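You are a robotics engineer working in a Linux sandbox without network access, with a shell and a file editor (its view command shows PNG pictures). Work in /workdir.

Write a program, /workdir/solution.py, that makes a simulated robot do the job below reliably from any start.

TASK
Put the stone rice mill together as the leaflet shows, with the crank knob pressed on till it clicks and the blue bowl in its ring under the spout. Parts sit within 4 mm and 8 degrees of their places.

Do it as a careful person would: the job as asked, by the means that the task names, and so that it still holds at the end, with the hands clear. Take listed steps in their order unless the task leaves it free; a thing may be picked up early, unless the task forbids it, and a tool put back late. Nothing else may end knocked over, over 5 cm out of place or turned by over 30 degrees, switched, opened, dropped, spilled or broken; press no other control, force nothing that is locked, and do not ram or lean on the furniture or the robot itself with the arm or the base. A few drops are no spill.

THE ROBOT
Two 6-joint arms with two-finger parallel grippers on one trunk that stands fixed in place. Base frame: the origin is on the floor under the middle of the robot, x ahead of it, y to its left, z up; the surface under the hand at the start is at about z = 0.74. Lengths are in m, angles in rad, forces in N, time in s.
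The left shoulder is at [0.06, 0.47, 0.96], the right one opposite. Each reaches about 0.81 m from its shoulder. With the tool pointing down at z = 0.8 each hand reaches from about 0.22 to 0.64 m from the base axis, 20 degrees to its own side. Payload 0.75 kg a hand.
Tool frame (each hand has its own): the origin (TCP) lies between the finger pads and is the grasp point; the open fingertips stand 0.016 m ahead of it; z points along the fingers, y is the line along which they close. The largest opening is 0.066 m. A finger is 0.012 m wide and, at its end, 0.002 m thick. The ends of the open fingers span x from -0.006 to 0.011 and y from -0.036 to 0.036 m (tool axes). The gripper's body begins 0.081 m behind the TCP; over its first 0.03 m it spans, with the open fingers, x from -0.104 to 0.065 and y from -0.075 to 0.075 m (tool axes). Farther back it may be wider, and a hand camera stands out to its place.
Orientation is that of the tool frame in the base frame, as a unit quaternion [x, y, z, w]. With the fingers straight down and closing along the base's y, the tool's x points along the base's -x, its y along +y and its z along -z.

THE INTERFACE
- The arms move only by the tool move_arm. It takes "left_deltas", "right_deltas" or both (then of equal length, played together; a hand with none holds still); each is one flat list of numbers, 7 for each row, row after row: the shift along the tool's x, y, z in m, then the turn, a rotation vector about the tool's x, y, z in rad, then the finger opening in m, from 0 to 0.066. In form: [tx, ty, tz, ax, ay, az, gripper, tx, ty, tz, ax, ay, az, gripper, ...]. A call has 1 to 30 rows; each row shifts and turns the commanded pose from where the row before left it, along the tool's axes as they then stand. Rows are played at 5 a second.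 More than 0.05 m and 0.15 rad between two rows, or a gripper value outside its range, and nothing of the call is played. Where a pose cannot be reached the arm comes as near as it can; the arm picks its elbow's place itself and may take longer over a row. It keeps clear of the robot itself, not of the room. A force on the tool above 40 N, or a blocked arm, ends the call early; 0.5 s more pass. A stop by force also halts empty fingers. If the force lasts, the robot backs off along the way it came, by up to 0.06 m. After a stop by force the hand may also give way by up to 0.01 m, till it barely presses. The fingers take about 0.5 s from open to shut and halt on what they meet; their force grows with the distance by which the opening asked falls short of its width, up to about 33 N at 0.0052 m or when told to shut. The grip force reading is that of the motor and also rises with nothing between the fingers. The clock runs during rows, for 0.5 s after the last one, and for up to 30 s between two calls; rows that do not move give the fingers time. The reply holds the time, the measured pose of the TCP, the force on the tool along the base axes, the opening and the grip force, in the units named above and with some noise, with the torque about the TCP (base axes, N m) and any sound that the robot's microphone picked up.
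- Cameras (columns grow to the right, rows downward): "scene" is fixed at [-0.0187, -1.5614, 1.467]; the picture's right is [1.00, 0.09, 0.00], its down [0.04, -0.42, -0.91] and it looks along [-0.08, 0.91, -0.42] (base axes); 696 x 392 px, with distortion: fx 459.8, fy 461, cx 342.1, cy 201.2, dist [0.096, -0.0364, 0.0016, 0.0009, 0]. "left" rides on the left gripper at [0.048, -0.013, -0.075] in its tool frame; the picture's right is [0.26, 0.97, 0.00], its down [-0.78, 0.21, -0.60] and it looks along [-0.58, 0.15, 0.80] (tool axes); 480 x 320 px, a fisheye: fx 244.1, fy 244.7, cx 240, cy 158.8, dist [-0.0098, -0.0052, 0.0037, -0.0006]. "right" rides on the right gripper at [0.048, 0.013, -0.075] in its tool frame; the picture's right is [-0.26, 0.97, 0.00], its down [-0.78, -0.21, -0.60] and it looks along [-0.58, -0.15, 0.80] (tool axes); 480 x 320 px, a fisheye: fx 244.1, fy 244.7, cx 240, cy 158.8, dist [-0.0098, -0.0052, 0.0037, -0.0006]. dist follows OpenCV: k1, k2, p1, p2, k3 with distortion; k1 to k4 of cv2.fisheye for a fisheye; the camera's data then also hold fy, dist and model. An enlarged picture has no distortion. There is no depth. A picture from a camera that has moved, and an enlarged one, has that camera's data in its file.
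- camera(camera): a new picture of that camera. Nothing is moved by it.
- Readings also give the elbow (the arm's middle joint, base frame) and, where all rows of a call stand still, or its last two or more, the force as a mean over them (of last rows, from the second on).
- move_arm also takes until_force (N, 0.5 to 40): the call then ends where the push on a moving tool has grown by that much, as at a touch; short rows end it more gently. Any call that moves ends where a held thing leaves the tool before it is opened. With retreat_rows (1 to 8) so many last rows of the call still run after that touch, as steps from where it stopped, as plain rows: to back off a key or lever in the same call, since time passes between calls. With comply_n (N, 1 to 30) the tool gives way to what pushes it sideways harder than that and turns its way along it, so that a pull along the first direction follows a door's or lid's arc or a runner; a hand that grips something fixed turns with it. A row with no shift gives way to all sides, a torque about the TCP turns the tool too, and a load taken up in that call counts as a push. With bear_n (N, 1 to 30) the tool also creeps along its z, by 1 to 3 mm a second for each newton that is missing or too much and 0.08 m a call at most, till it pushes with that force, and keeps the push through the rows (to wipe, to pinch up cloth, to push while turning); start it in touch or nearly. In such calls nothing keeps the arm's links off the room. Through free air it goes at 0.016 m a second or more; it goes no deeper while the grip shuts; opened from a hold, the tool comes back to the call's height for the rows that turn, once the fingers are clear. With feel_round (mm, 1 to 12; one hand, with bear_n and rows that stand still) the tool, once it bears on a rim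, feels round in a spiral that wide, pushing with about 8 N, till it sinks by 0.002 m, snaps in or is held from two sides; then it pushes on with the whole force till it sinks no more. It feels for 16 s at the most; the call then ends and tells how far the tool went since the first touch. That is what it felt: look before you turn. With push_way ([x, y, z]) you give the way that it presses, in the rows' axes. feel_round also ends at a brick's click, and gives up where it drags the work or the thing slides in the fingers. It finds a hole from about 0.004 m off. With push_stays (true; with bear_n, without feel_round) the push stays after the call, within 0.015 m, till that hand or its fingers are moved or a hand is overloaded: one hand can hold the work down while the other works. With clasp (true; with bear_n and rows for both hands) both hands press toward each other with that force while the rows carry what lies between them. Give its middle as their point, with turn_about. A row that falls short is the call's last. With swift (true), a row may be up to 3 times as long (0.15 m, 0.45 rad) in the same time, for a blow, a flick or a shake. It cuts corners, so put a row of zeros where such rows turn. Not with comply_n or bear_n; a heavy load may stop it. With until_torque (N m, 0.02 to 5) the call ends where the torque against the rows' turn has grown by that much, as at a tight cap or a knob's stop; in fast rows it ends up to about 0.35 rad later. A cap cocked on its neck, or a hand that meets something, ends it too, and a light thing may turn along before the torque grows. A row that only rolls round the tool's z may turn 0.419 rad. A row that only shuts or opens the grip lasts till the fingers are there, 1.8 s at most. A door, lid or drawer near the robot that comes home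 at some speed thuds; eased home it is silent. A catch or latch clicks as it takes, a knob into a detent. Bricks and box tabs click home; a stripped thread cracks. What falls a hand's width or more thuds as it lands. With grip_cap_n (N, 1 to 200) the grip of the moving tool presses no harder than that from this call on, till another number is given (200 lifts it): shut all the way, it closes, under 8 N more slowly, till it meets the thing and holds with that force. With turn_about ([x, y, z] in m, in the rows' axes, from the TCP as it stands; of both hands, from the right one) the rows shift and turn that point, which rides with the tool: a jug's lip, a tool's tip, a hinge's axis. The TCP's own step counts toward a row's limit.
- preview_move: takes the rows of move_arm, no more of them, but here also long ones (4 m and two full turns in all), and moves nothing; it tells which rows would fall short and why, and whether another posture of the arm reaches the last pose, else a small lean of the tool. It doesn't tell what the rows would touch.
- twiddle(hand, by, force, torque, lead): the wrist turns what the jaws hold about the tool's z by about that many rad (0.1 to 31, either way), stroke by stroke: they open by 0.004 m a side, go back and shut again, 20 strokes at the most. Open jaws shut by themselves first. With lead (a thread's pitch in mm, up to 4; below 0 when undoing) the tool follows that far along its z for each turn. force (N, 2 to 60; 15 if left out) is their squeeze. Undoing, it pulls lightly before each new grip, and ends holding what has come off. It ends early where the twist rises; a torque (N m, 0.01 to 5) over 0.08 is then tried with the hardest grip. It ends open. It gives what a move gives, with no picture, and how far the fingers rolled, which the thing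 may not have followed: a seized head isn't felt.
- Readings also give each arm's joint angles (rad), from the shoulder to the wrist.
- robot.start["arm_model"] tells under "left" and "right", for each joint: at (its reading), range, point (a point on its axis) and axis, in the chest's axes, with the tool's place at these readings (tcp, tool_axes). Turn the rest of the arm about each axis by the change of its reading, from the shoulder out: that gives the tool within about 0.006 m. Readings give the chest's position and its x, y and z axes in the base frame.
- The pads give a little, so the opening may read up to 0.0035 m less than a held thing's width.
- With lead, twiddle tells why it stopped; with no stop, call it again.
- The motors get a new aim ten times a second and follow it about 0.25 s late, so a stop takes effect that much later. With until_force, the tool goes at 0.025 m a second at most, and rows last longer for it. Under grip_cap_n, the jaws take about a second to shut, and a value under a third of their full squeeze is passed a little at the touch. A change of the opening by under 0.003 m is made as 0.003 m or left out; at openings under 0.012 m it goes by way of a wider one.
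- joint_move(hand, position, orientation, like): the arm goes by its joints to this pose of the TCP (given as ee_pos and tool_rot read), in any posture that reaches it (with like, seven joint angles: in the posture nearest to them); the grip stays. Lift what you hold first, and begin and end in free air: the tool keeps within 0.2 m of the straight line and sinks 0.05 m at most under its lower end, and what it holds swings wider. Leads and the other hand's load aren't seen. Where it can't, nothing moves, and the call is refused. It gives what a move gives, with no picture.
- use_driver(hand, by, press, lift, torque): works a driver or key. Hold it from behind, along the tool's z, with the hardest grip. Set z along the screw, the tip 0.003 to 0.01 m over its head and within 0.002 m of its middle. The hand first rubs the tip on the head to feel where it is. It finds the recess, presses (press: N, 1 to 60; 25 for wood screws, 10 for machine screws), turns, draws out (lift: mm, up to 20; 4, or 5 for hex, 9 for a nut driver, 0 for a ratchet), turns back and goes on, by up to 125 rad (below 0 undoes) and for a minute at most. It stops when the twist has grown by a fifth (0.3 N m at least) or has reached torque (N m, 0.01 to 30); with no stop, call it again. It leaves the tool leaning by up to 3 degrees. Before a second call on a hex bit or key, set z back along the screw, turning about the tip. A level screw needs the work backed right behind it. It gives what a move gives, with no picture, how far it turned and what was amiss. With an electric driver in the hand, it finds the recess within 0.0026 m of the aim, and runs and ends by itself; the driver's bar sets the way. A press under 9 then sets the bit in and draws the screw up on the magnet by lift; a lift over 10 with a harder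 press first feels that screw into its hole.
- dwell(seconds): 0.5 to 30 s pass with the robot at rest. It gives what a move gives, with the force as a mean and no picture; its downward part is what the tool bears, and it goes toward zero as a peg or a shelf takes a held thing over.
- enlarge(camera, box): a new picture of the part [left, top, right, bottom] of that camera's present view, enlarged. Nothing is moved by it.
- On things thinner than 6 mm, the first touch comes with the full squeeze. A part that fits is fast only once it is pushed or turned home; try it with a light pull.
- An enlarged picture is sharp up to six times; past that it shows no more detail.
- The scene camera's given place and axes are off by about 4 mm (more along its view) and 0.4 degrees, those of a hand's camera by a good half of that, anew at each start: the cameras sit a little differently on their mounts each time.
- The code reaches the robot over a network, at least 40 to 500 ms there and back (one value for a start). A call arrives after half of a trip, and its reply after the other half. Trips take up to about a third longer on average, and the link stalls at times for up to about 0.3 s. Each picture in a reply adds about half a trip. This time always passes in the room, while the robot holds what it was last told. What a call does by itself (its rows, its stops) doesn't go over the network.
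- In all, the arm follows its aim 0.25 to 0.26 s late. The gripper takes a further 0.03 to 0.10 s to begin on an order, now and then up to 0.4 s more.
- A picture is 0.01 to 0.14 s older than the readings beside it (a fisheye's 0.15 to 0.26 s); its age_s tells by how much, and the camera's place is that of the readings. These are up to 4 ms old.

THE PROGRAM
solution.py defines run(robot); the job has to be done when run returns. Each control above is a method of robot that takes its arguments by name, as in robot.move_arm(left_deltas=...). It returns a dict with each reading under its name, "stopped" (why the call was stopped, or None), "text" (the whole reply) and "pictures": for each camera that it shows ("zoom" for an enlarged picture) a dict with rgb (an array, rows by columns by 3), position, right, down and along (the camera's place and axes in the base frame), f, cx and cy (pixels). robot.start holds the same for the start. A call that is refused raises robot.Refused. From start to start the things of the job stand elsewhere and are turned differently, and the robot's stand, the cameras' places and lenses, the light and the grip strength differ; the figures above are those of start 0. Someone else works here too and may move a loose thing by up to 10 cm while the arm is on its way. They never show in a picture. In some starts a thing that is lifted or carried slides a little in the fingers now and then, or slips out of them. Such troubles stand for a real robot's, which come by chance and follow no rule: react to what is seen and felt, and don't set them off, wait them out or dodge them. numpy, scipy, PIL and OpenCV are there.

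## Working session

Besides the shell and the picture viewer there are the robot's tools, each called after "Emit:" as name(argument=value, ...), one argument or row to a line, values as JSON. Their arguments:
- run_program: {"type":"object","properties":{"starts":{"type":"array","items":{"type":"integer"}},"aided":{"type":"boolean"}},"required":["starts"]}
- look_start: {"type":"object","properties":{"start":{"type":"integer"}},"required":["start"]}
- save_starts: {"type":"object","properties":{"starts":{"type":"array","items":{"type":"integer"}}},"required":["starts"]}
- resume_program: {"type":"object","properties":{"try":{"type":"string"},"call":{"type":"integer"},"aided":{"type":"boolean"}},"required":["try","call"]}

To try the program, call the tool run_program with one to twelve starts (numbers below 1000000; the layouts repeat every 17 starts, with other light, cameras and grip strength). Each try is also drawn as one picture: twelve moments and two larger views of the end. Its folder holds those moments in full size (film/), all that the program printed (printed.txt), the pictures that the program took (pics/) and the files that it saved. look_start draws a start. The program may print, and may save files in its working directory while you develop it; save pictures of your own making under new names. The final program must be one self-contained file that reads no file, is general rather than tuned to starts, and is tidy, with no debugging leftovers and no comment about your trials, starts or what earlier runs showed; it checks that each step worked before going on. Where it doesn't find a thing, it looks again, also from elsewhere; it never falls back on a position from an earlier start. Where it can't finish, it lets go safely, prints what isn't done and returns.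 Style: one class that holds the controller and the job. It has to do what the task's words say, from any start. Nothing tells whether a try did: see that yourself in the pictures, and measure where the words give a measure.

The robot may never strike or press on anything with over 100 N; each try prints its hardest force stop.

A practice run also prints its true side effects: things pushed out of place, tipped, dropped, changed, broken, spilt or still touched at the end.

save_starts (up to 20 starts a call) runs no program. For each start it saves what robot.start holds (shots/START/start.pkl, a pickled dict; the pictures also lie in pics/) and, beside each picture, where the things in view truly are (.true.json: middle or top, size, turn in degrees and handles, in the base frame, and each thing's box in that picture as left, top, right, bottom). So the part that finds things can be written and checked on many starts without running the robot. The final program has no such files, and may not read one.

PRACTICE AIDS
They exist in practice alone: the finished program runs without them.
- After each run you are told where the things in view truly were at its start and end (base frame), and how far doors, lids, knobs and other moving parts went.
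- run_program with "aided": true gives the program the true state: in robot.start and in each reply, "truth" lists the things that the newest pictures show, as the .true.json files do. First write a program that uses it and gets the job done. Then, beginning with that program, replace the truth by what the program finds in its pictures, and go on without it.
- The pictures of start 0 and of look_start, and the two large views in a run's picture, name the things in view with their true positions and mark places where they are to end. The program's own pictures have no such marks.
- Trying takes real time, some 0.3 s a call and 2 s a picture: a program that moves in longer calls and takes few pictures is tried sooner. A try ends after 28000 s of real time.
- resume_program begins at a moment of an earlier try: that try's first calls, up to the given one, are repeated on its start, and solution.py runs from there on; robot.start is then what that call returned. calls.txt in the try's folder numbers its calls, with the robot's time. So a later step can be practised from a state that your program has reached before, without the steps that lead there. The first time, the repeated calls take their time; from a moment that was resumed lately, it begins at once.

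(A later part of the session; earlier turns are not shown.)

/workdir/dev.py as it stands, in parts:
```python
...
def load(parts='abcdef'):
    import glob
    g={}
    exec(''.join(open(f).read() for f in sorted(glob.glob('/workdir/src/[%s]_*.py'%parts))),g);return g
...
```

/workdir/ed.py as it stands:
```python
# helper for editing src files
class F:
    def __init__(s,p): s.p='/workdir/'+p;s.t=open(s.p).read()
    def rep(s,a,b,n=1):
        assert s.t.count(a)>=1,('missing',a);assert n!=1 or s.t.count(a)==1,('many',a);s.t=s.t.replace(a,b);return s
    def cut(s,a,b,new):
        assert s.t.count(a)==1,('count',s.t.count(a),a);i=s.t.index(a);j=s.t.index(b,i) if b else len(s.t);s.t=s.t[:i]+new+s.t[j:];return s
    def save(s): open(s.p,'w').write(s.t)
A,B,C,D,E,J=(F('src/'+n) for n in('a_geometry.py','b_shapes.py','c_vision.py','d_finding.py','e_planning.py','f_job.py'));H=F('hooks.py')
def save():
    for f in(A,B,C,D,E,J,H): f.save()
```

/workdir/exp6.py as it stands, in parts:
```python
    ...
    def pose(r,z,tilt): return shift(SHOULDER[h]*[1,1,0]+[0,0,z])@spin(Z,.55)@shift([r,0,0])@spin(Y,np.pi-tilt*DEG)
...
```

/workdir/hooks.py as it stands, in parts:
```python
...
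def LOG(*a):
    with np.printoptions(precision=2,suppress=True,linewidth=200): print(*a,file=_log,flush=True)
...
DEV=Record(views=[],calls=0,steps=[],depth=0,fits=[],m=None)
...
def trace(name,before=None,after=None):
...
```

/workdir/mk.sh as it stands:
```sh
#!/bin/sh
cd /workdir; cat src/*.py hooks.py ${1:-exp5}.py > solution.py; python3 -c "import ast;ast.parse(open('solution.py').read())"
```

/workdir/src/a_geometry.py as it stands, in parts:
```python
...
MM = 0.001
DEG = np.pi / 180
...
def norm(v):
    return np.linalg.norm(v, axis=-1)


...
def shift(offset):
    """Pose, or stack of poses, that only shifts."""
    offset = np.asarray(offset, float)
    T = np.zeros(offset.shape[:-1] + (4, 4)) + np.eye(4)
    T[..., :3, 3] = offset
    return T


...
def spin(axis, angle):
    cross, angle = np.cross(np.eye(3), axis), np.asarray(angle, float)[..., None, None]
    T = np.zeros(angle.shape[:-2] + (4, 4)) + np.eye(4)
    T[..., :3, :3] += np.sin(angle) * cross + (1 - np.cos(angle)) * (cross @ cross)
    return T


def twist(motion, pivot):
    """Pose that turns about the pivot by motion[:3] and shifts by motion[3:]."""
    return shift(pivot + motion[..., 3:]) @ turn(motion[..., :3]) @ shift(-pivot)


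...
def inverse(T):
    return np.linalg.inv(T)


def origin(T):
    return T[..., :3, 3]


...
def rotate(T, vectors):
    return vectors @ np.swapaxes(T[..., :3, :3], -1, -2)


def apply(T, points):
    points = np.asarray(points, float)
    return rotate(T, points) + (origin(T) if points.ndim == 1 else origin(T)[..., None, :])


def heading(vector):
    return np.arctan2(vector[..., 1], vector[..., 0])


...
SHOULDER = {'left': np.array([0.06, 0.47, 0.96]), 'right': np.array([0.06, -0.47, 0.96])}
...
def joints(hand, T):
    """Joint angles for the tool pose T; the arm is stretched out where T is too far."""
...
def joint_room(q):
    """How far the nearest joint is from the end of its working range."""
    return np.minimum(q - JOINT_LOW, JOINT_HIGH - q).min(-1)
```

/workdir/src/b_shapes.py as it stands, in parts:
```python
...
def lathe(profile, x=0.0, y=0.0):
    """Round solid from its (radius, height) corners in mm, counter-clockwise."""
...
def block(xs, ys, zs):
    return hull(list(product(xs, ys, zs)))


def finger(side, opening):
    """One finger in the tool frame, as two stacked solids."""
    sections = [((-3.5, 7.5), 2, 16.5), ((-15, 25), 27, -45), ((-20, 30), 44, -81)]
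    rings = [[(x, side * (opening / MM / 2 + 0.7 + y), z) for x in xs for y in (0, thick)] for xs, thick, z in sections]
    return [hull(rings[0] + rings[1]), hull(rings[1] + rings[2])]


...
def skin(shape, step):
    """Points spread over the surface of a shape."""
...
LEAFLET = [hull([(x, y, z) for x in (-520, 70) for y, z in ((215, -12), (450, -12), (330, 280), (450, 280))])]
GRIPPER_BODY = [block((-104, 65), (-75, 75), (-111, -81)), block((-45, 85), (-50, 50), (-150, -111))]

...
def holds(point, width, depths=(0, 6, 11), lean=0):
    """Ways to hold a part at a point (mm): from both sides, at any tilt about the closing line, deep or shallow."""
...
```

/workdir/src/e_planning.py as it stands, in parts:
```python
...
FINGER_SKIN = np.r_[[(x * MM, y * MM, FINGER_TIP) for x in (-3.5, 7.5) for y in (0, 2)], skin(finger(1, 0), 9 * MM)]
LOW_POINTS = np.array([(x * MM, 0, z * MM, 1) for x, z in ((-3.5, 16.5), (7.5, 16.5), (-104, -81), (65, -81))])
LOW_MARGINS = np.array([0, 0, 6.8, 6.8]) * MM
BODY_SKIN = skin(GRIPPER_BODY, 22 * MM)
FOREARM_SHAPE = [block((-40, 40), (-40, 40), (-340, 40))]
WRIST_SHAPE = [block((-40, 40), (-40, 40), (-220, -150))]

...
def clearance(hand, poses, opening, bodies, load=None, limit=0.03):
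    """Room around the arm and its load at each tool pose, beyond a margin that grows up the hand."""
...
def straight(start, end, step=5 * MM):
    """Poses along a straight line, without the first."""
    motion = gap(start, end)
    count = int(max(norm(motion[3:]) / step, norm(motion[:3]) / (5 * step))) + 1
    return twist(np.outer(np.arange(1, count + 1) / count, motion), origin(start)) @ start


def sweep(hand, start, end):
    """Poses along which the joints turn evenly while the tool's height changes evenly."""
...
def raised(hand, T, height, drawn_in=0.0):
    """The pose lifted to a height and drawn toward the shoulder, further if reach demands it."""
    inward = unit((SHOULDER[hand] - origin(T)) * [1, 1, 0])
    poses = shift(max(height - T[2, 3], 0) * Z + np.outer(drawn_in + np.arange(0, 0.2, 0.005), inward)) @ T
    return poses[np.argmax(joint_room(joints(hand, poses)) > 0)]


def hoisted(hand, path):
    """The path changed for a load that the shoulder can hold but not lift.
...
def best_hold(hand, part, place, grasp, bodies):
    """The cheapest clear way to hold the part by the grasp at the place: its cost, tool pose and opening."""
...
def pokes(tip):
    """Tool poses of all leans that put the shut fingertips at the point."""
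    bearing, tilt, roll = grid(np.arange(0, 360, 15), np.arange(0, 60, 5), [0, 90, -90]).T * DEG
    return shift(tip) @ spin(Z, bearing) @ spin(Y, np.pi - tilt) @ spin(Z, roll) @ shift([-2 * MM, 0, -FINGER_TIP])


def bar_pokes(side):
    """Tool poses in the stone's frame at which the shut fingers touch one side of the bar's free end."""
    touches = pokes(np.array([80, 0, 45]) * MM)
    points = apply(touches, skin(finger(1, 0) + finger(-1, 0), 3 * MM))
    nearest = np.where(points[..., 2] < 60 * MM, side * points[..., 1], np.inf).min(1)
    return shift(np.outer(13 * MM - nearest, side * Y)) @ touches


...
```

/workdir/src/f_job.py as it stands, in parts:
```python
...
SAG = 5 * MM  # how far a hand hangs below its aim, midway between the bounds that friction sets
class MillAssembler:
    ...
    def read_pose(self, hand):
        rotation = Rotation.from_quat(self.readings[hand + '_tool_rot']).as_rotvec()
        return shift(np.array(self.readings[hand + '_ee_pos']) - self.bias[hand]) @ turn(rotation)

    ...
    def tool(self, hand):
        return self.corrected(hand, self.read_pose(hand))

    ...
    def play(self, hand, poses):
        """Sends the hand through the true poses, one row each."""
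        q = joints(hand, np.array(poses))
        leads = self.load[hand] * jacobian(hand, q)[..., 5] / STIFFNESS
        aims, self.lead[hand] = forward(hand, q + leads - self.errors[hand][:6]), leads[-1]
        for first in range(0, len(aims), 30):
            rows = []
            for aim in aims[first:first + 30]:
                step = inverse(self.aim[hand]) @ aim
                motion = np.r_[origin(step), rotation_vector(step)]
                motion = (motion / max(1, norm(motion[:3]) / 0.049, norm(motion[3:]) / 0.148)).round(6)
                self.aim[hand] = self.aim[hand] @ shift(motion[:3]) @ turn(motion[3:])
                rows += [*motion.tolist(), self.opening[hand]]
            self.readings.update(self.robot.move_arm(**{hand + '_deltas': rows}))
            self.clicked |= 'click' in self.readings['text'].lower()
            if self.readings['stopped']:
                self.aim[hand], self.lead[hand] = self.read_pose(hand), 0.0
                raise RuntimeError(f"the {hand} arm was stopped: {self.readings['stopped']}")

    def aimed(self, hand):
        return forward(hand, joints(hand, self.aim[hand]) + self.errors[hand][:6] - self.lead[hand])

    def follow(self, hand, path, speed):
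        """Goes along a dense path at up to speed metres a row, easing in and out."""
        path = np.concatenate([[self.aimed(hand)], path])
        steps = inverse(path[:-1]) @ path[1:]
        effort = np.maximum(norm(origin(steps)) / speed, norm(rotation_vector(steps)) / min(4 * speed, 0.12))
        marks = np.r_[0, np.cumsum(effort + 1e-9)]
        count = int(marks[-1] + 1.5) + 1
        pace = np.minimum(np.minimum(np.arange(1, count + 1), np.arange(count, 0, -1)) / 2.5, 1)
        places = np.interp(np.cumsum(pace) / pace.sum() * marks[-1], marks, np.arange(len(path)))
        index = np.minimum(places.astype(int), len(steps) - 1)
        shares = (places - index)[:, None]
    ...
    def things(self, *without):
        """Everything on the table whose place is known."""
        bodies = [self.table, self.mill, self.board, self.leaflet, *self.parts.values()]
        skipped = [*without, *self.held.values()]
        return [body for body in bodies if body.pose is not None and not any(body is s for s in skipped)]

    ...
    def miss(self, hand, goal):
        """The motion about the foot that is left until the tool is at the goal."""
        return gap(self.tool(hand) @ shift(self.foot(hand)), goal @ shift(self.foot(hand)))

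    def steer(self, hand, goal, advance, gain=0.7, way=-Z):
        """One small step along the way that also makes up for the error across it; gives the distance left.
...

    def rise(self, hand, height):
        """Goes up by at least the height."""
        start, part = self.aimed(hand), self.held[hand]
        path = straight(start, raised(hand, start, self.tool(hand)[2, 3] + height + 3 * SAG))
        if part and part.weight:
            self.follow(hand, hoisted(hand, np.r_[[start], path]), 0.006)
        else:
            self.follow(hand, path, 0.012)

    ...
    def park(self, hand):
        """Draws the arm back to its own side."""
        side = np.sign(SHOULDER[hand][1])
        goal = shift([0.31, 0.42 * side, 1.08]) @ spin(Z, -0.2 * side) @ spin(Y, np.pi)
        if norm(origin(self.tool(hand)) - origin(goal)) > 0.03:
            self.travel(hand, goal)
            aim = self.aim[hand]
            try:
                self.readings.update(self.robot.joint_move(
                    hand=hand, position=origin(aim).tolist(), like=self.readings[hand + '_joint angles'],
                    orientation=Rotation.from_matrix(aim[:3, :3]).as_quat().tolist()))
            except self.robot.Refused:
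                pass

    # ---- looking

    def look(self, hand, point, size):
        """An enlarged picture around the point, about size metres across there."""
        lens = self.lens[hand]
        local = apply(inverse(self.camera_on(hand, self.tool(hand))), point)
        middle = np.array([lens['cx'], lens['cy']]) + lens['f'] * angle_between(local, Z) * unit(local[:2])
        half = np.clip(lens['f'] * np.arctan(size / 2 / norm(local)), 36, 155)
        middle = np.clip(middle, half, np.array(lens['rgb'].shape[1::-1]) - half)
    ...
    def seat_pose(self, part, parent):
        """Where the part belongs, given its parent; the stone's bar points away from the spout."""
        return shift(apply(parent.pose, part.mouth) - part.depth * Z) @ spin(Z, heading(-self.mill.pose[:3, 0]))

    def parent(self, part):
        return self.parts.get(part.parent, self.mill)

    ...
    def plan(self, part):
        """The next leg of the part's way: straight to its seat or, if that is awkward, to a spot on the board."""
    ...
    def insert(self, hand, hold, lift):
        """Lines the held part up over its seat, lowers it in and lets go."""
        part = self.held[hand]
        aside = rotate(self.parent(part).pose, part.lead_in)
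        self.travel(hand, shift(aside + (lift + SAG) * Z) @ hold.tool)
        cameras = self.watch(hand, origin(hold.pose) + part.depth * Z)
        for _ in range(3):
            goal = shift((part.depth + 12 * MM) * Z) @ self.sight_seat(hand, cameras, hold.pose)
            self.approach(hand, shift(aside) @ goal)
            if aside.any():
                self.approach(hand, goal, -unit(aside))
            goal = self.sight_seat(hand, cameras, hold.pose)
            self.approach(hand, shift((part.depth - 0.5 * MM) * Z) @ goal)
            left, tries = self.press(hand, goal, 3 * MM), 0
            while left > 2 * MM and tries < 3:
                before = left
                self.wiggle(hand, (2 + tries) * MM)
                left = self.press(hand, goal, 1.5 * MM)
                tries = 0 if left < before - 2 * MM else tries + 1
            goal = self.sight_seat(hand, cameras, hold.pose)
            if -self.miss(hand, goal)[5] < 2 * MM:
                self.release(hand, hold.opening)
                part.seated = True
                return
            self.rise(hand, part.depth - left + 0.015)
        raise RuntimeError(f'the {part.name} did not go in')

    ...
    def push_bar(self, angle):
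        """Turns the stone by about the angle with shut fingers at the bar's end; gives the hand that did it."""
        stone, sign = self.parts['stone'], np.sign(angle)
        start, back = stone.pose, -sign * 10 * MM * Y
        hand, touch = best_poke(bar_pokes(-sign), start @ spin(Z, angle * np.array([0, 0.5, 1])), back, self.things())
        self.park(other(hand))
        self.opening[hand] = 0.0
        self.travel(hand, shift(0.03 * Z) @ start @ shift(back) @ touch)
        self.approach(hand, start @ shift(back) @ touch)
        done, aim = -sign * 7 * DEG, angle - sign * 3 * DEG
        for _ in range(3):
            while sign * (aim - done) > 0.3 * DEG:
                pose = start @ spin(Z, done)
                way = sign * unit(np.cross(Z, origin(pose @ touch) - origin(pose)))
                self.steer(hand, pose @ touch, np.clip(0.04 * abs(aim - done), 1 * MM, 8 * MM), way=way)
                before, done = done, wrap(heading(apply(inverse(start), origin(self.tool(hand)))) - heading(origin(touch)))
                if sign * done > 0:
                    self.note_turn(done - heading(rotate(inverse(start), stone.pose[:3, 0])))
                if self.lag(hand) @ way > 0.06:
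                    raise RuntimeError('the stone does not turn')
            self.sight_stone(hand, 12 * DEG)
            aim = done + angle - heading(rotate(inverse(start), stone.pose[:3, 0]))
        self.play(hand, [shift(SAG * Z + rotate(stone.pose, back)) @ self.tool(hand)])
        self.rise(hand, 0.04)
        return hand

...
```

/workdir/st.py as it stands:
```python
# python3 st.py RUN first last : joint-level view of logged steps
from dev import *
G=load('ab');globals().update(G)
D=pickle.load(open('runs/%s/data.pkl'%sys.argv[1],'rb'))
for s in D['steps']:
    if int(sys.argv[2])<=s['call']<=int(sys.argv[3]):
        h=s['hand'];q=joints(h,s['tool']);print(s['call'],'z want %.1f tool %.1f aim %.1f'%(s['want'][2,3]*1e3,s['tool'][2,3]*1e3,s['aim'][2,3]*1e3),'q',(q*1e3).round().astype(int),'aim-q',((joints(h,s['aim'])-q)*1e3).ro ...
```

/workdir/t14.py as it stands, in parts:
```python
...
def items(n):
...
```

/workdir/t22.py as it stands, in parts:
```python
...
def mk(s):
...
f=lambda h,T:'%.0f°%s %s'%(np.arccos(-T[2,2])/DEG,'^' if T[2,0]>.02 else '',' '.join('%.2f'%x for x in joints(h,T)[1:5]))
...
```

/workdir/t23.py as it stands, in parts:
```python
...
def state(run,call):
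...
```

View /tmp/a.png

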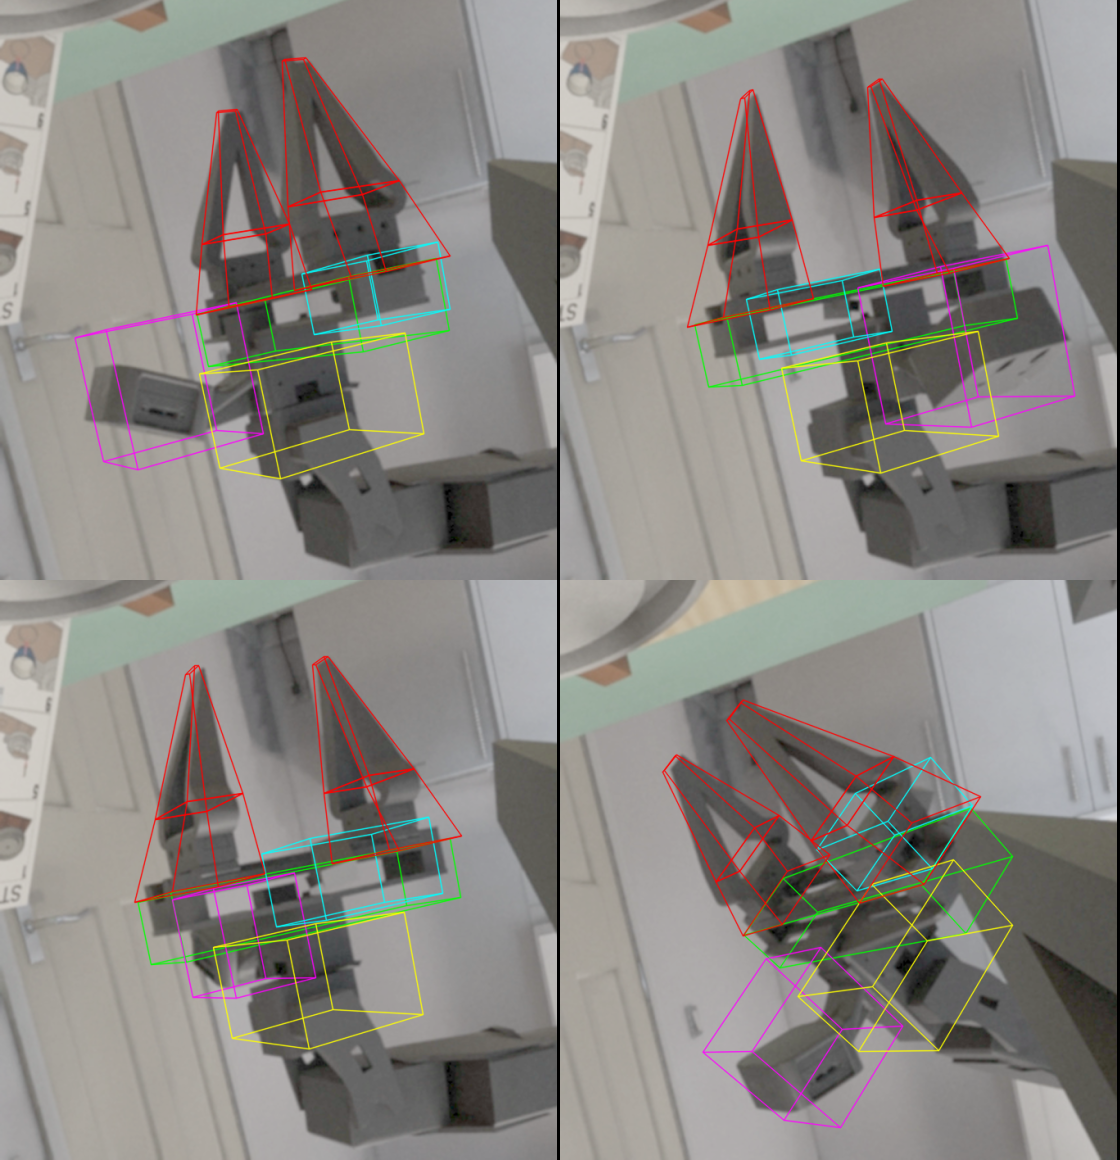

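```bash
cd /workdir; export OMP_NUM_THREADS=1; python3 - <<'E'
from ed import *
B.rep("((-15, 25), 27, -45), ((-20, 30), 44, -81)]","((-17, 28), 31, -54), ((-17, 28), 31, -80)]")
B.rep("GRIPPER_BODY = [block((-104, 65), (-75, 75), (-111, -81)), block((-45, 85), (-50, 50), (-150, -111))]",
"""GRIPPER_BODY = [block((-20, 26), (-74, 74), (-105, -78)), block((-106, -35), (-25, 25), (-135, -88)),
                block((26, 65), (-28, 28), (-95, -70)), block((-35, 35), (-32, 32), (-160, -105))]
STAND = [block((-300, 215), (-620, 620), (600, 765)), block((-300, -60), (-120, 120), (765, 1700))] + [
    lathe([(0, 765), (100, 765), (100, 870), (55, 870), (55, 1000), (0, 1000)], 60, y) for y in (-470, 470)]""")
E.rep("(-104, -81), (65, -81))","(-106, -88), (65, -70))")
E.rep("(-220, -150)","(-220, -160)")
E.rep("BODY_SKIN = skin(GRIPPER_BODY, 22 * MM)","BODY_SKIN = skin(GRIPPER_BODY, 18 * MM)")
J.rep("bodies = [self.table, self.mill,","bodies = [self.table, Record(shape=STAND, pose=np.eye(4)), self.mill,")
J.rep("""            if self.readings['stopped']:
                self.aim[hand], self.lead[hand] = self.read_pose(hand), 0.0
                raise RuntimeError(f"the {hand} arm was stopped: {self.readings['stopped']}")
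""","""            if self.readings['stopped']:
                self.aim[hand], self.lead[hand] = self.read_pose(hand), 0.0
                raise RuntimeError(f"the {hand} arm was stopped: {self.readings['stopped']}")
            if norm(origin(self.aim[hand]) - origin(self.read_pose(hand))) > 0.09:
                self.pin_aim(hand, shift(2 * SAG * Z) @ self.read_pose(hand))
                raise RuntimeError(f'the {hand} arm fell short of its way')

    def pin_aim(self, hand, aim):
        \"\"\"Gives the robot the hand's aim outright, so that it is again the one that is reckoned with here.\"\"\"
        try:
            self.readings.update(self.robot.joint_move(
                hand=hand, position=origin(aim).tolist(), like=self.readings[hand + '_joint angles'],
                orientation=Rotation.from_matrix(aim[:3, :3]).as_quat().tolist()))
            self.aim[hand], self.lead[hand] = aim, 0.0
        except self.robot.Refused:
            pass
""")
J.cut("            aim = self.aim[hand]\n            try:","    # ---- looking","            self.pin_aim(hand, self.aim[hand])\n\n")
J.rep("""                self.steer(hand, pose @ touch, np.clip(""","""                height = np.clip(self.miss(hand, pose @ touch)[5], -10 * MM, 3 * MM)  # friction holds the fingers
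                self.steer(hand, shift(-height * Z) @ pose @ touch, np.clip(""")
E.rep("pokes(np.array([80, 0, 45]) * MM)","pokes(np.array([82, 0, 42]) * MM)")
J.rep("    def rise(self, hand, height):","""    def bear_down(self, hand):
        \"\"\"Presses straight down, harder and harder, until a click is heard or the hand slips.\"\"\"
        aim, height = self.aimed(hand), self.tool(hand)[2, 3]
        for force in range(3, 31, 3):
            if self.clicked or self.tool(hand)[2, 3] < height - 9 * MM:
                break
            self.load[hand] = -force
            self.play(hand, [aim] * 2)
        self.load[hand] = 0.0
        self.play(hand, [aim] * 2)

    def rise(self, hand, height):""")
J.rep("""            while left > 2 * MM and tries < 3:""","""            if part.name == 'knob' and left < 7 * MM:
                self.clicked = False
                self.bear_down(hand)
                left = 0.0
            while left > 2 * MM and tries < 3:""")
J.rep("""                part.seated = True
                return""","""                yaw = heading(rotate(inverse(self.seat_pose(part, self.parent(part))), part.pose[:3, 0]))
                part.pose, part.seated = self.seat_pose(part, self.parent(part)) @ spin(Z, yaw), True
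                return""")
H.t+='''
def a_play(m,r,h,poses):
    if m.load[h]<0: LOG('  bear c%d %.0f N z %.1f'%(DEV.calls,m.load[h],m.tool(h)[2,3]*1e3),(origin(m.tool(h))[:2]*1e3).round(1),np.array(m.readings[h+'_ft_force']),m.clicked)
trace('play',None,a_play)
'''
save()
E
echo "021_start4 524" > resume.txt; ./mk.sh
```

```text
(no output)
```

Emit:
resume_program(
  try="021_start4",
  call=524,
)

```text
start 4: the program ran to its end; ended at 658 s after 45 calls; force stops 1, the hardest at 40 N; side effects: mill grip is still touched; mill knob is still touched; picture: runs/024_start4/film.png
truly, at the start (base frame, m): mill base middle [0.492, 0.074, 0.808], turned -91.0 degrees; pivot peg middle [0.366, -0.223, 0.775], turned 30.0 degrees; bronze bush middle [0.299, -0.254, 0.761], turned 115.0 degrees; top stone middle [0.546, 0.342, 0.782], turned -83.0 degrees; crank pin middle [0.376, -0.279, 0.797], turned 21.0 degrees; crank grip middle [0.322, 0.176, 0.779], turned 125.0 degrees; rice hopper middle [0.659, -0.24, 0.761], turned 86.0 degrees; small blue bowl middle [0.323, -0.001, 0.773], turned 96.0 degrees; crank knob middle [0.303, 0.113, 0.762], turned -76.0 degrees; mill board middle [0.452, 0.103, 0.753], turned -91.0 degrees
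truly, at the end (base frame, m): mill base middle [0.492, 0.074, 0.808], turned -91.0 degrees; pivot peg middle [0.492, 0.132, 0.863], turned 55.0 degrees; bronze bush middle [0.491, 0.132, 0.873], turned -169.0 degrees; top stone middle [0.491, 0.15, 0.894], turned 88.0 degrees; crank pin middle [0.492, 0.215, 0.95], turned 76.0 degrees; crank grip middle [0.492, 0.214, 0.957], turned 119.0 degrees; rice hopper middle [0.659, -0.24, 0.761], turned 86.0 degrees; small blue bowl middle [0.323, -0.001, 0.773], turned 96.0 degrees; crank knob middle [0.491, 0.215, 0.997], turned -45.0 degrees; mill board middle [0.452, 0.103, 0.753], turned -91.0 degrees; mill leaflet middle [0.796, 0.332, 0.873], turned -80.0 degrees
```

```bash
cd /workdir; grep -v '^    ' runs/024_start4/log.txt | cut -c1-170
```

```text
SNAP 524 knob
PLAN knob left cost 2.1 5 seat t=612 cpu 0.0
  refresh#0 knob 1.00 [311.6 111.6 763.6] t0 y-61 cpu 0.2
  approached c537 [-0.5 -0.7 -0.3]
  fingers 538 0.0 -> 25.9  33N
 insert 539 5 [-0.52  0.49  1.06 -0.    1.5   0.01]
  carried c540 [2.3 1.6 3.8] [-0.53  0.52  0.88  0.    1.67  0.01]
  watch 2 0.30
  load#1 c543 knob 0.87 slid [-0.5  1.4 -0.5] [ 0.1 -0.1 -0. ] tilt 1.1 | tgt 0.62/45 [-1.1 -0.6 -0.3] rel [-0.6  0.5 32.5] cpu 0.1
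  approached c546 [ 0.  -0.  -0.6]
  load#2 c548 knob 0.86 slid [ 0.  -0.1  0.5] [ 0.1  0.2 -0. ] tilt 1.6 | tgt 0.86/38 [-1.2 -0.3  2.5] rel [ 0.2 -0.3  9.5] cpu 0.1
  approached c553 [-0.4 -0.2  0. ]
  pressed c559 to 2.1
  bear c560 -3 N z 1007.4 [500.8 213.3] [14.  -7.8 10.6] False
  bear c561 -6 N z 1007.4 [500.3 213.6] [-2.6  1.8  7.6] False
  bear c562 -9 N z 1007.1 [500.6 213.4] [10.  -4.9 19.4] False
  TEXT heard: snap
  bear c563 -12 N z 1006.1 [500.2 213.6] [-7.1  4.5 14.5] False
  bear c564 -15 N z 1003.1 [500.4 213.7] [-1.7  2.3 18.6] False
  bear c565 -18 N z 1001.0 [500.1 213.5] [ 4.9 -2.6 25.9] False
  bear c566 -21 N z 1000.6 [499.6 213.7] [ 2.4 -0.8 30. ] False
  bear c567 -24 N z 1000.4 [499.4 213.7] [ 1.3 -0.8 34.2] False
  bear c568 -27 N z 1000.3 [499.  213.7] [-6.2  3.8 35.6] False
  STOP stopped in row 2 (left hand): the force on the tool passed its limit at 40 N (the readings are from after the stop); the commanded pose is now the measured one
  RAISE play the left arm was stopped: stopped in row 2 (left hand): the force on the tool passed its limit at 40 N (the readings are from after the stop); the commanded 
^^^^^^^
  File "solution.py", line 1585, in g
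  File "solution.py", line 1462, in insert
  File "solution.py", line 1123, in bear_down
  File "solution.py", line 1585, in g
  File "solution.py", line 1016, in play
RuntimeError: the left arm was stopped: stopped in row 2 (left hand): the force on the tool passed its limit at 40 N (the readings are from after the stop); the commanded

SNAP 569 end
```

```bash
cd /workdir; export OMP_NUM_THREADS=1
python3 - <<'E'
from t22 import *
for s in range(17):
    m=mk(s);st=m.parts['stone'].pose;o=origin(m.mill.pose);d=lambda p,h:norm((p-SHOULDER[h])[:2])
    print(s,'mill',o[:2],'%.0f'%(heading(m.mill.pose[:3,0])/DEG),'L%.2f R%.2f'%(d(o,'left'),d(o,'right')),'| stone',origin(st),'%.0f'%(heading(st[:3,0])/DEG),'L%.2f R%.2f'%(d(origin(st),'left'),d(origin(st),'right')),'bowl',origin(m.parts['bowl'].pose)[:2])
E
(python3 t22.py stone,bowl 2 3 8 9 > /tmp/a.txt & python3 t22.py stone,bowl 11 12 16 0 > /tmp/b.txt; wait; cat /tmp/a.txt /tmp/b.txt)
```

```text
0 mill [ 0.48 -0.04] -89 L0.66 R0.60 | stone [0.43 0.16 0.75] 87 L0.48 R0.73 bowl [ 0.3 -0.1]
1 mill [ 0.49 -0.04] -91 L0.67 R0.61 | stone [0.49 0.23 0.75] 74 L0.50 R0.82 bowl [ 0.31 -0.05]
2 mill [0.58 0.09] -164 L0.64 R0.76 | stone [0.65 0.36 0.75] 63 L0.60 R1.02 bowl [ 0.4  -0.17]
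3 mill [ 0.54 -0.03] -92 L0.69 R0.65 | stone [0.48 0.17 0.75] -11 L0.52 R0.76 bowl [ 0.34 -0.17]
4 mill [0.49 0.13] -91 L0.55 R0.74 | stone [0.54 0.36 0.75] -83 L0.50 R0.96 bowl [ 0.32 -0.  ]
5 mill [0.54 0.03] -89 L0.65 R0.69 | stone [0.57 0.29 0.75] -32 L0.54 R0.92 bowl [ 0.34 -0.07]
6 mill [0.53 0.11] -89 L0.59 R0.75 | stone [0.56 0.4  0.75] -98 L0.51 R1.00 bowl [0.34 0.01]
7 mill [0.59 0.06] -93 L0.67 R0.75 | stone [0.66 0.26 0.75] 167 L0.63 R0.94 bowl [ 0.39 -0.1 ]
8 mill [ 0.54 -0.09] -90 L0.74 R0.61 | stone [0.51 0.15 0.75] 101 L0.55 R0.76 bowl [ 0.33 -0.27]
9 mill [0.5  0.14] -3 L0.55 R0.75 | stone [0.56 0.42 0.75] 165 L0.50 R1.02 bowl [ 0.32 -0.12]
10 mill [ 0.49 -0.04] -90 L0.67 R0.61 | stone [0.48 0.2  0.75] 45 L0.50 R0.79 bowl [ 0.31 -0.22]
11 mill [ 0.49 -0.13] -88 L0.74 R0.55 | stone [0.48 0.13 0.75] -70 L0.54 R0.73 bowl [ 0.47 -0.57]
12 mill [ 0.54 -0.05] -90 L0.71 R0.64 | stone [0.56 0.22 0.75] -34 L0.56 R0.86 bowl [ 0.35 -0.25]
13 mill [0.54 0.06] -90 L0.63 R0.71 | stone [0.5  0.34 0.75] -76 L0.46 R0.92 bowl [0.32 0.05]
14 mill [0.59 0.06] -90 L0.67 R0.75 | stone [0.61 0.33 0.75] -75 L0.56 R0.97 bowl [ 0.39 -0.02]
15 mill [0.49 0.28] -89 L0.47 R0.87 | stone [0.55 0.53 0.75] -128 L0.49 R1.12 bowl [0.33 0.2 ]
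16 mill [ 0.54 -0.02] -89 L0.69 R0.66 | stone [0.55 0.25 0.75] -28 L0.54 R0.87 bowl [ 0.37 -0.27]
2 stone there is no way to carry the stone
2 bowl r 1.5 [16° 0.45 1.93 0.29 0.55]>[16° 0.74 1.19 0.08 0.95] yaw0 0s route q2min 1.19 off 0 0s
3 stone l 4.4 [10° 0.66 1.43 0.10 0.89]>[10° 0.74 1.15 0.16 1.34] [0.36 0.05] 1s route q2min 0.90 off 0 1s
3 stone r 2.4 [30° 0.73 1.40 -0.00 0.49]>[30° 0.75 0.81 0.00 1.05] yaw-45 0s NOROUTE 1s
3 bowl r 1.4 [12° 0.45 1.91 0.30 0.78]>[12° 0.69 1.26 0.23 1.18] yaw-75 0s route q2min 1.26 off 0 0s
8 stone l 5.4 [30° 0.68 1.50 -0.63 0.72]>[30° 0.96 0.81 0.05 0.85] [ 0.36 -0.14] 1s route q2min 0.47 off 0 1s
8 stone r 2.5 [20° 0.52 1.73 0.45 0.88]>[20° 0.74 0.78 0.01 1.27] yaw-50 0s NOROUTE 2s
8 bowl r 1.5 [12° 0.22 2.33 0.38 0.53]>[12° 0.69 1.27 0.22 1.21] yaw-75 0s route q2min 1.27 off 0 0s
9 stone l 1.7 [5° 0.64 1.47 -0.02 0.94]>[5° 0.68 0.86 0.05 1.53] yaw0 0s route q2min 0.86 off 0 1s
9 bowl there is no way to carry the bowl
11 stone l 4.2 [10° 0.74 1.29 -0.11 0.97]>[10° 0.81 1.01 0.14 1.43] [ 0.31 -0.  ] 1s route q2min 1.00 off 0 0s
11 stone r 2.0 [15° 0.64 1.49 -0.02 0.75]>[15° 0.67 0.90 0.25 1.50] yaw15 0s route q2min 0.90 off 0 1s
11 bowl r 1.4 [12° 0.48 1.86 0.29 0.79]>[12° 0.48 1.65 0.25 1.01] yaw-90 0s route q2min 1.65 off 0 0s
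12 stone l 4.8 [10° 0.79 1.18 -0.03 0.99]>[10° 0.87 0.90 0.12 1.50] [0.36 0.02] 1s route q2min 0.55 off 0 1s
12 stone r 2.6 [30° 0.71 1.45 0.43 0.55]>[30° 0.73 0.85 0.11 1.05] yaw-40 0s NOROUTE 1s
12 bowl r 1.4 [12° 0.31 2.17 0.35 0.62]>[12° 0.74 1.18 0.22 1.23] yaw-75 0s route q2min 1.18 off 0 0s
16 stone l 5.0 [15° 0.66 1.45 -0.03 0.77]>[15° 0.72 1.20 0.24 1.35] [0.36 0.07] 1s route q2min 0.92 off 0 1s
16 stone r 3.0 [35° 0.77 1.36 -0.02 0.40]>[35° 0.79 0.78 0.18 0.99] yaw-35 0s route q2min 0.78 off 0 1s
16 bowl r 1.4 [12° 0.32 2.17 0.35 0.62]>[12° 0.80 1.06 0.22 1.27] yaw-75 0s route q2min 1.06 off 0 0s
0 stone l 3.0 [30° 0.55 1.76 -0.73 0.73]>[30° 0.80 0.72 -0.04 1.10] yaw35 0s route q2min 0.72 off 0 1s
0 bowl r 1.4 [13° 0.46 1.90 0.30 0.66]>[13° 0.51 1.59 0.25 0.95] yaw-75 0s route q2min 1.59 off 0 0s
```

```bash
cd /workdir; export OMP_NUM_THREADS=1; cat > t25.py <<'E'
from t22 import *
for s in map(int,sys.argv[1:]):
    m=mk(s);p=m.parts['stone']
    for n in('peg','bush'): m.parts[n].pose=m.seat_pose(m.parts[n],m.parent(m.parts[n]))
    for leg in range(2):
        pl=m.plan(p);h=pl.hold;g=inverse(h.pose)@h.tool;d=best_hold(h.hand,p,pl.place,g,m.things(p));p.in_hand=inverse(g)
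        if leg==0: p.pose=d.pose
    hand=h.hand;st=hoisted(hand,np.array([h.tool,shift(.012*Z)@h.tool]))[1];end=shift((pl.place.lift+SAG)*Z)@d.tool;load=apply(p.in_hand,p.skin);B=m.things(p)
    print(s,joints(hand,st),joints(hand,end),clearance(hand,np.array([st,end]),.026,B,load))
    for height,swing in product((.14,.17),(0,-.1,-.2)):
        a,b=(raised(hand,T,st[2,3]+height) for T in(st,end));a=twist(np.r_[swing*np.sign(SHOULDER[hand][1])*Z,0,0,0],SHOULDER[hand])@a
        path=hoisted(hand,np.concatenate([[st],straight(st,a,.012),sweep(hand,a,b),straight(b,end,.012)]))
        print(height,swing,'jr %.2f'%joint_room(joints(hand,path)).min(),[(getattr(b,'name',i),int(c.argmin()),round(c.min()*1e3)) for i,b in enumerate(B) for c in[clearance(hand,path,.026,[b],load)] if c[3:].min()<.018],len(path))
E
python3 t25.py 3 8 12
```

```text
3 [ 1.05  0.73  1.35 -0.    0.54  0.  ] [ 0.74  0.75  0.81  0.    1.05 -0.01] [0.01 0.03]
0.14 0 jr 0.29 [('grip', 4, 9)] 31
0.14 -0.1 jr 0.29 [('grip', 4, 0)] 37
0.14 -0.2 jr 0.29 [('grip', 4, -2)] 45
0.17 0 jr 0.27 [('grip', 4, 9)] 36
0.17 -0.1 jr 0.27 [('grip', 4, -1)] 42
0.17 -0.2 jr 0.27 [('grip', 4, -1)] 49
8 [ 0.69  0.52  1.68  0.44  0.92 -1.67] [ 0.66  0.74  0.78  0.01  1.27 -0.04] [0.01 0.03]
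0.14 0 jr 0.33 [(2, 5, -13), ('grip', 1, 8)] 39
0.14 -0.1 jr 0.33 [(2, 6, -2), ('grip', 4, 2)] 40
0.14 -0.2 jr 0.33 [(2, 3, 10), ('grip', 4, 0)] 41
0.17 0 jr 0.24 [(2, 5, -11), ('grip', 1, 8)] 43
0.17 -0.1 jr 0.24 [(2, 7, -6), ('grip', 4, 3)] 43
0.17 -0.2 jr 0.24 [(2, 4, 7), ('grip', 4, -3)] 45
12 [ 0.95  0.71  1.4   0.4   0.6  -0.73] [ 0.69  0.73  0.85  0.11  1.05 -0.21] [0.01 0.03]
0.14 0 jr 0.35 [('grip', 4, 4)] 31
0.14 -0.1 jr 0.35 [('grip', 4, 6)] 37
0.14 -0.2 jr 0.35 [('grip', 5, 13)] 44
0.17 0 jr 0.31 [('grip', 4, 4)] 36
0.17 -0.1 jr 0.31 [('grip', 4, 5)] 41
0.17 -0.2 jr 0.31 [('grip', 5, 11)] 48
```

```bash
cd /workdir; export OMP_NUM_THREADS=1; cat > t26.py <<'E'
from t22 import *
m=mk(9);p=m.parts['bowl']
for n,q in m.parts.items():
    if q is not p: q.pose=m.seat_pose(q,m.parent(q))
seat=m.seat_pose(p,m.mill);print(origin(seat));B=m.things(p)
for lean in(12,20,28):
    g=holds((0,42.3,36),3,(6,),lean).poses;out=[]
    for yaw in range(0,360,5):
        T=seat@spin(Z,yaw*DEG)@g;q=joints('left',T);ok=(joint_room(q)>0)&(T[:,2,2]<-.35)
        if ok.any():
            c=clearance('left',T[ok],.015,B);out+=[(round(ci*1e3,1),int(heading(origin(t)-origin(seat))/DEG),f('left',t)) for ci,t in zip(c,T[ok])]
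    print(lean,*sorted(out,reverse=True)[:12:2],sep='\n  ')
E
python3 t26.py
```

```text
[0.67 0.13 0.76]
12
  (np.float64(0.3), 63, '37°^ 1.15 0.65 -0.41 0.81')
  (np.float64(-2.9), 59, '41°^ 1.13 0.71 -0.56 0.74')
  (np.float64(-4.2), 55, '41° 1.15 0.67 -0.54 0.76')
  (np.float64(-5.9), 64, '41°^ 1.08 0.82 -0.52 0.64')
  (np.float64(-6.6), 59, '46°^ 1.08 0.86 -0.72 0.59')
  (np.float64(-7.4), 65, '41° 1.05 0.88 -0.44 0.57')
20
  (np.float64(5.1), 64, '40° 1.14 0.68 -0.53 0.80')
  (np.float64(2.6), 60, '44° 1.13 0.73 -0.66 0.74')
  (np.float64(0.6), 59, '48°^ 1.12 0.79 -0.83 0.70')
  (np.float64(-0.9), 55, '48° 1.14 0.76 -0.81 0.71')
  (np.float64(-3.8), 59, '53°^ 1.09 0.91 -1.03 0.58')
  (np.float64(-4.9), 60, '48° 1.08 0.88 -0.82 0.60')
28
  (np.float64(5.3), 64, '47° 1.11 0.81 -0.81 0.71')
  (np.float64(5.0), 60, '51° 1.12 0.83 -0.95 0.69')
  (np.float64(2.5), 56, '55° 1.14 0.82 -1.09 0.70')
  (np.float64(1.1), 65, '51° 1.06 0.95 -0.99 0.57')
  (np.float64(-1.9), 73, '40° 1.11 0.73 -0.59 0.81')
  (np.float64(-2.4), 61, '55° 1.08 0.95 -1.15 0.58')
```

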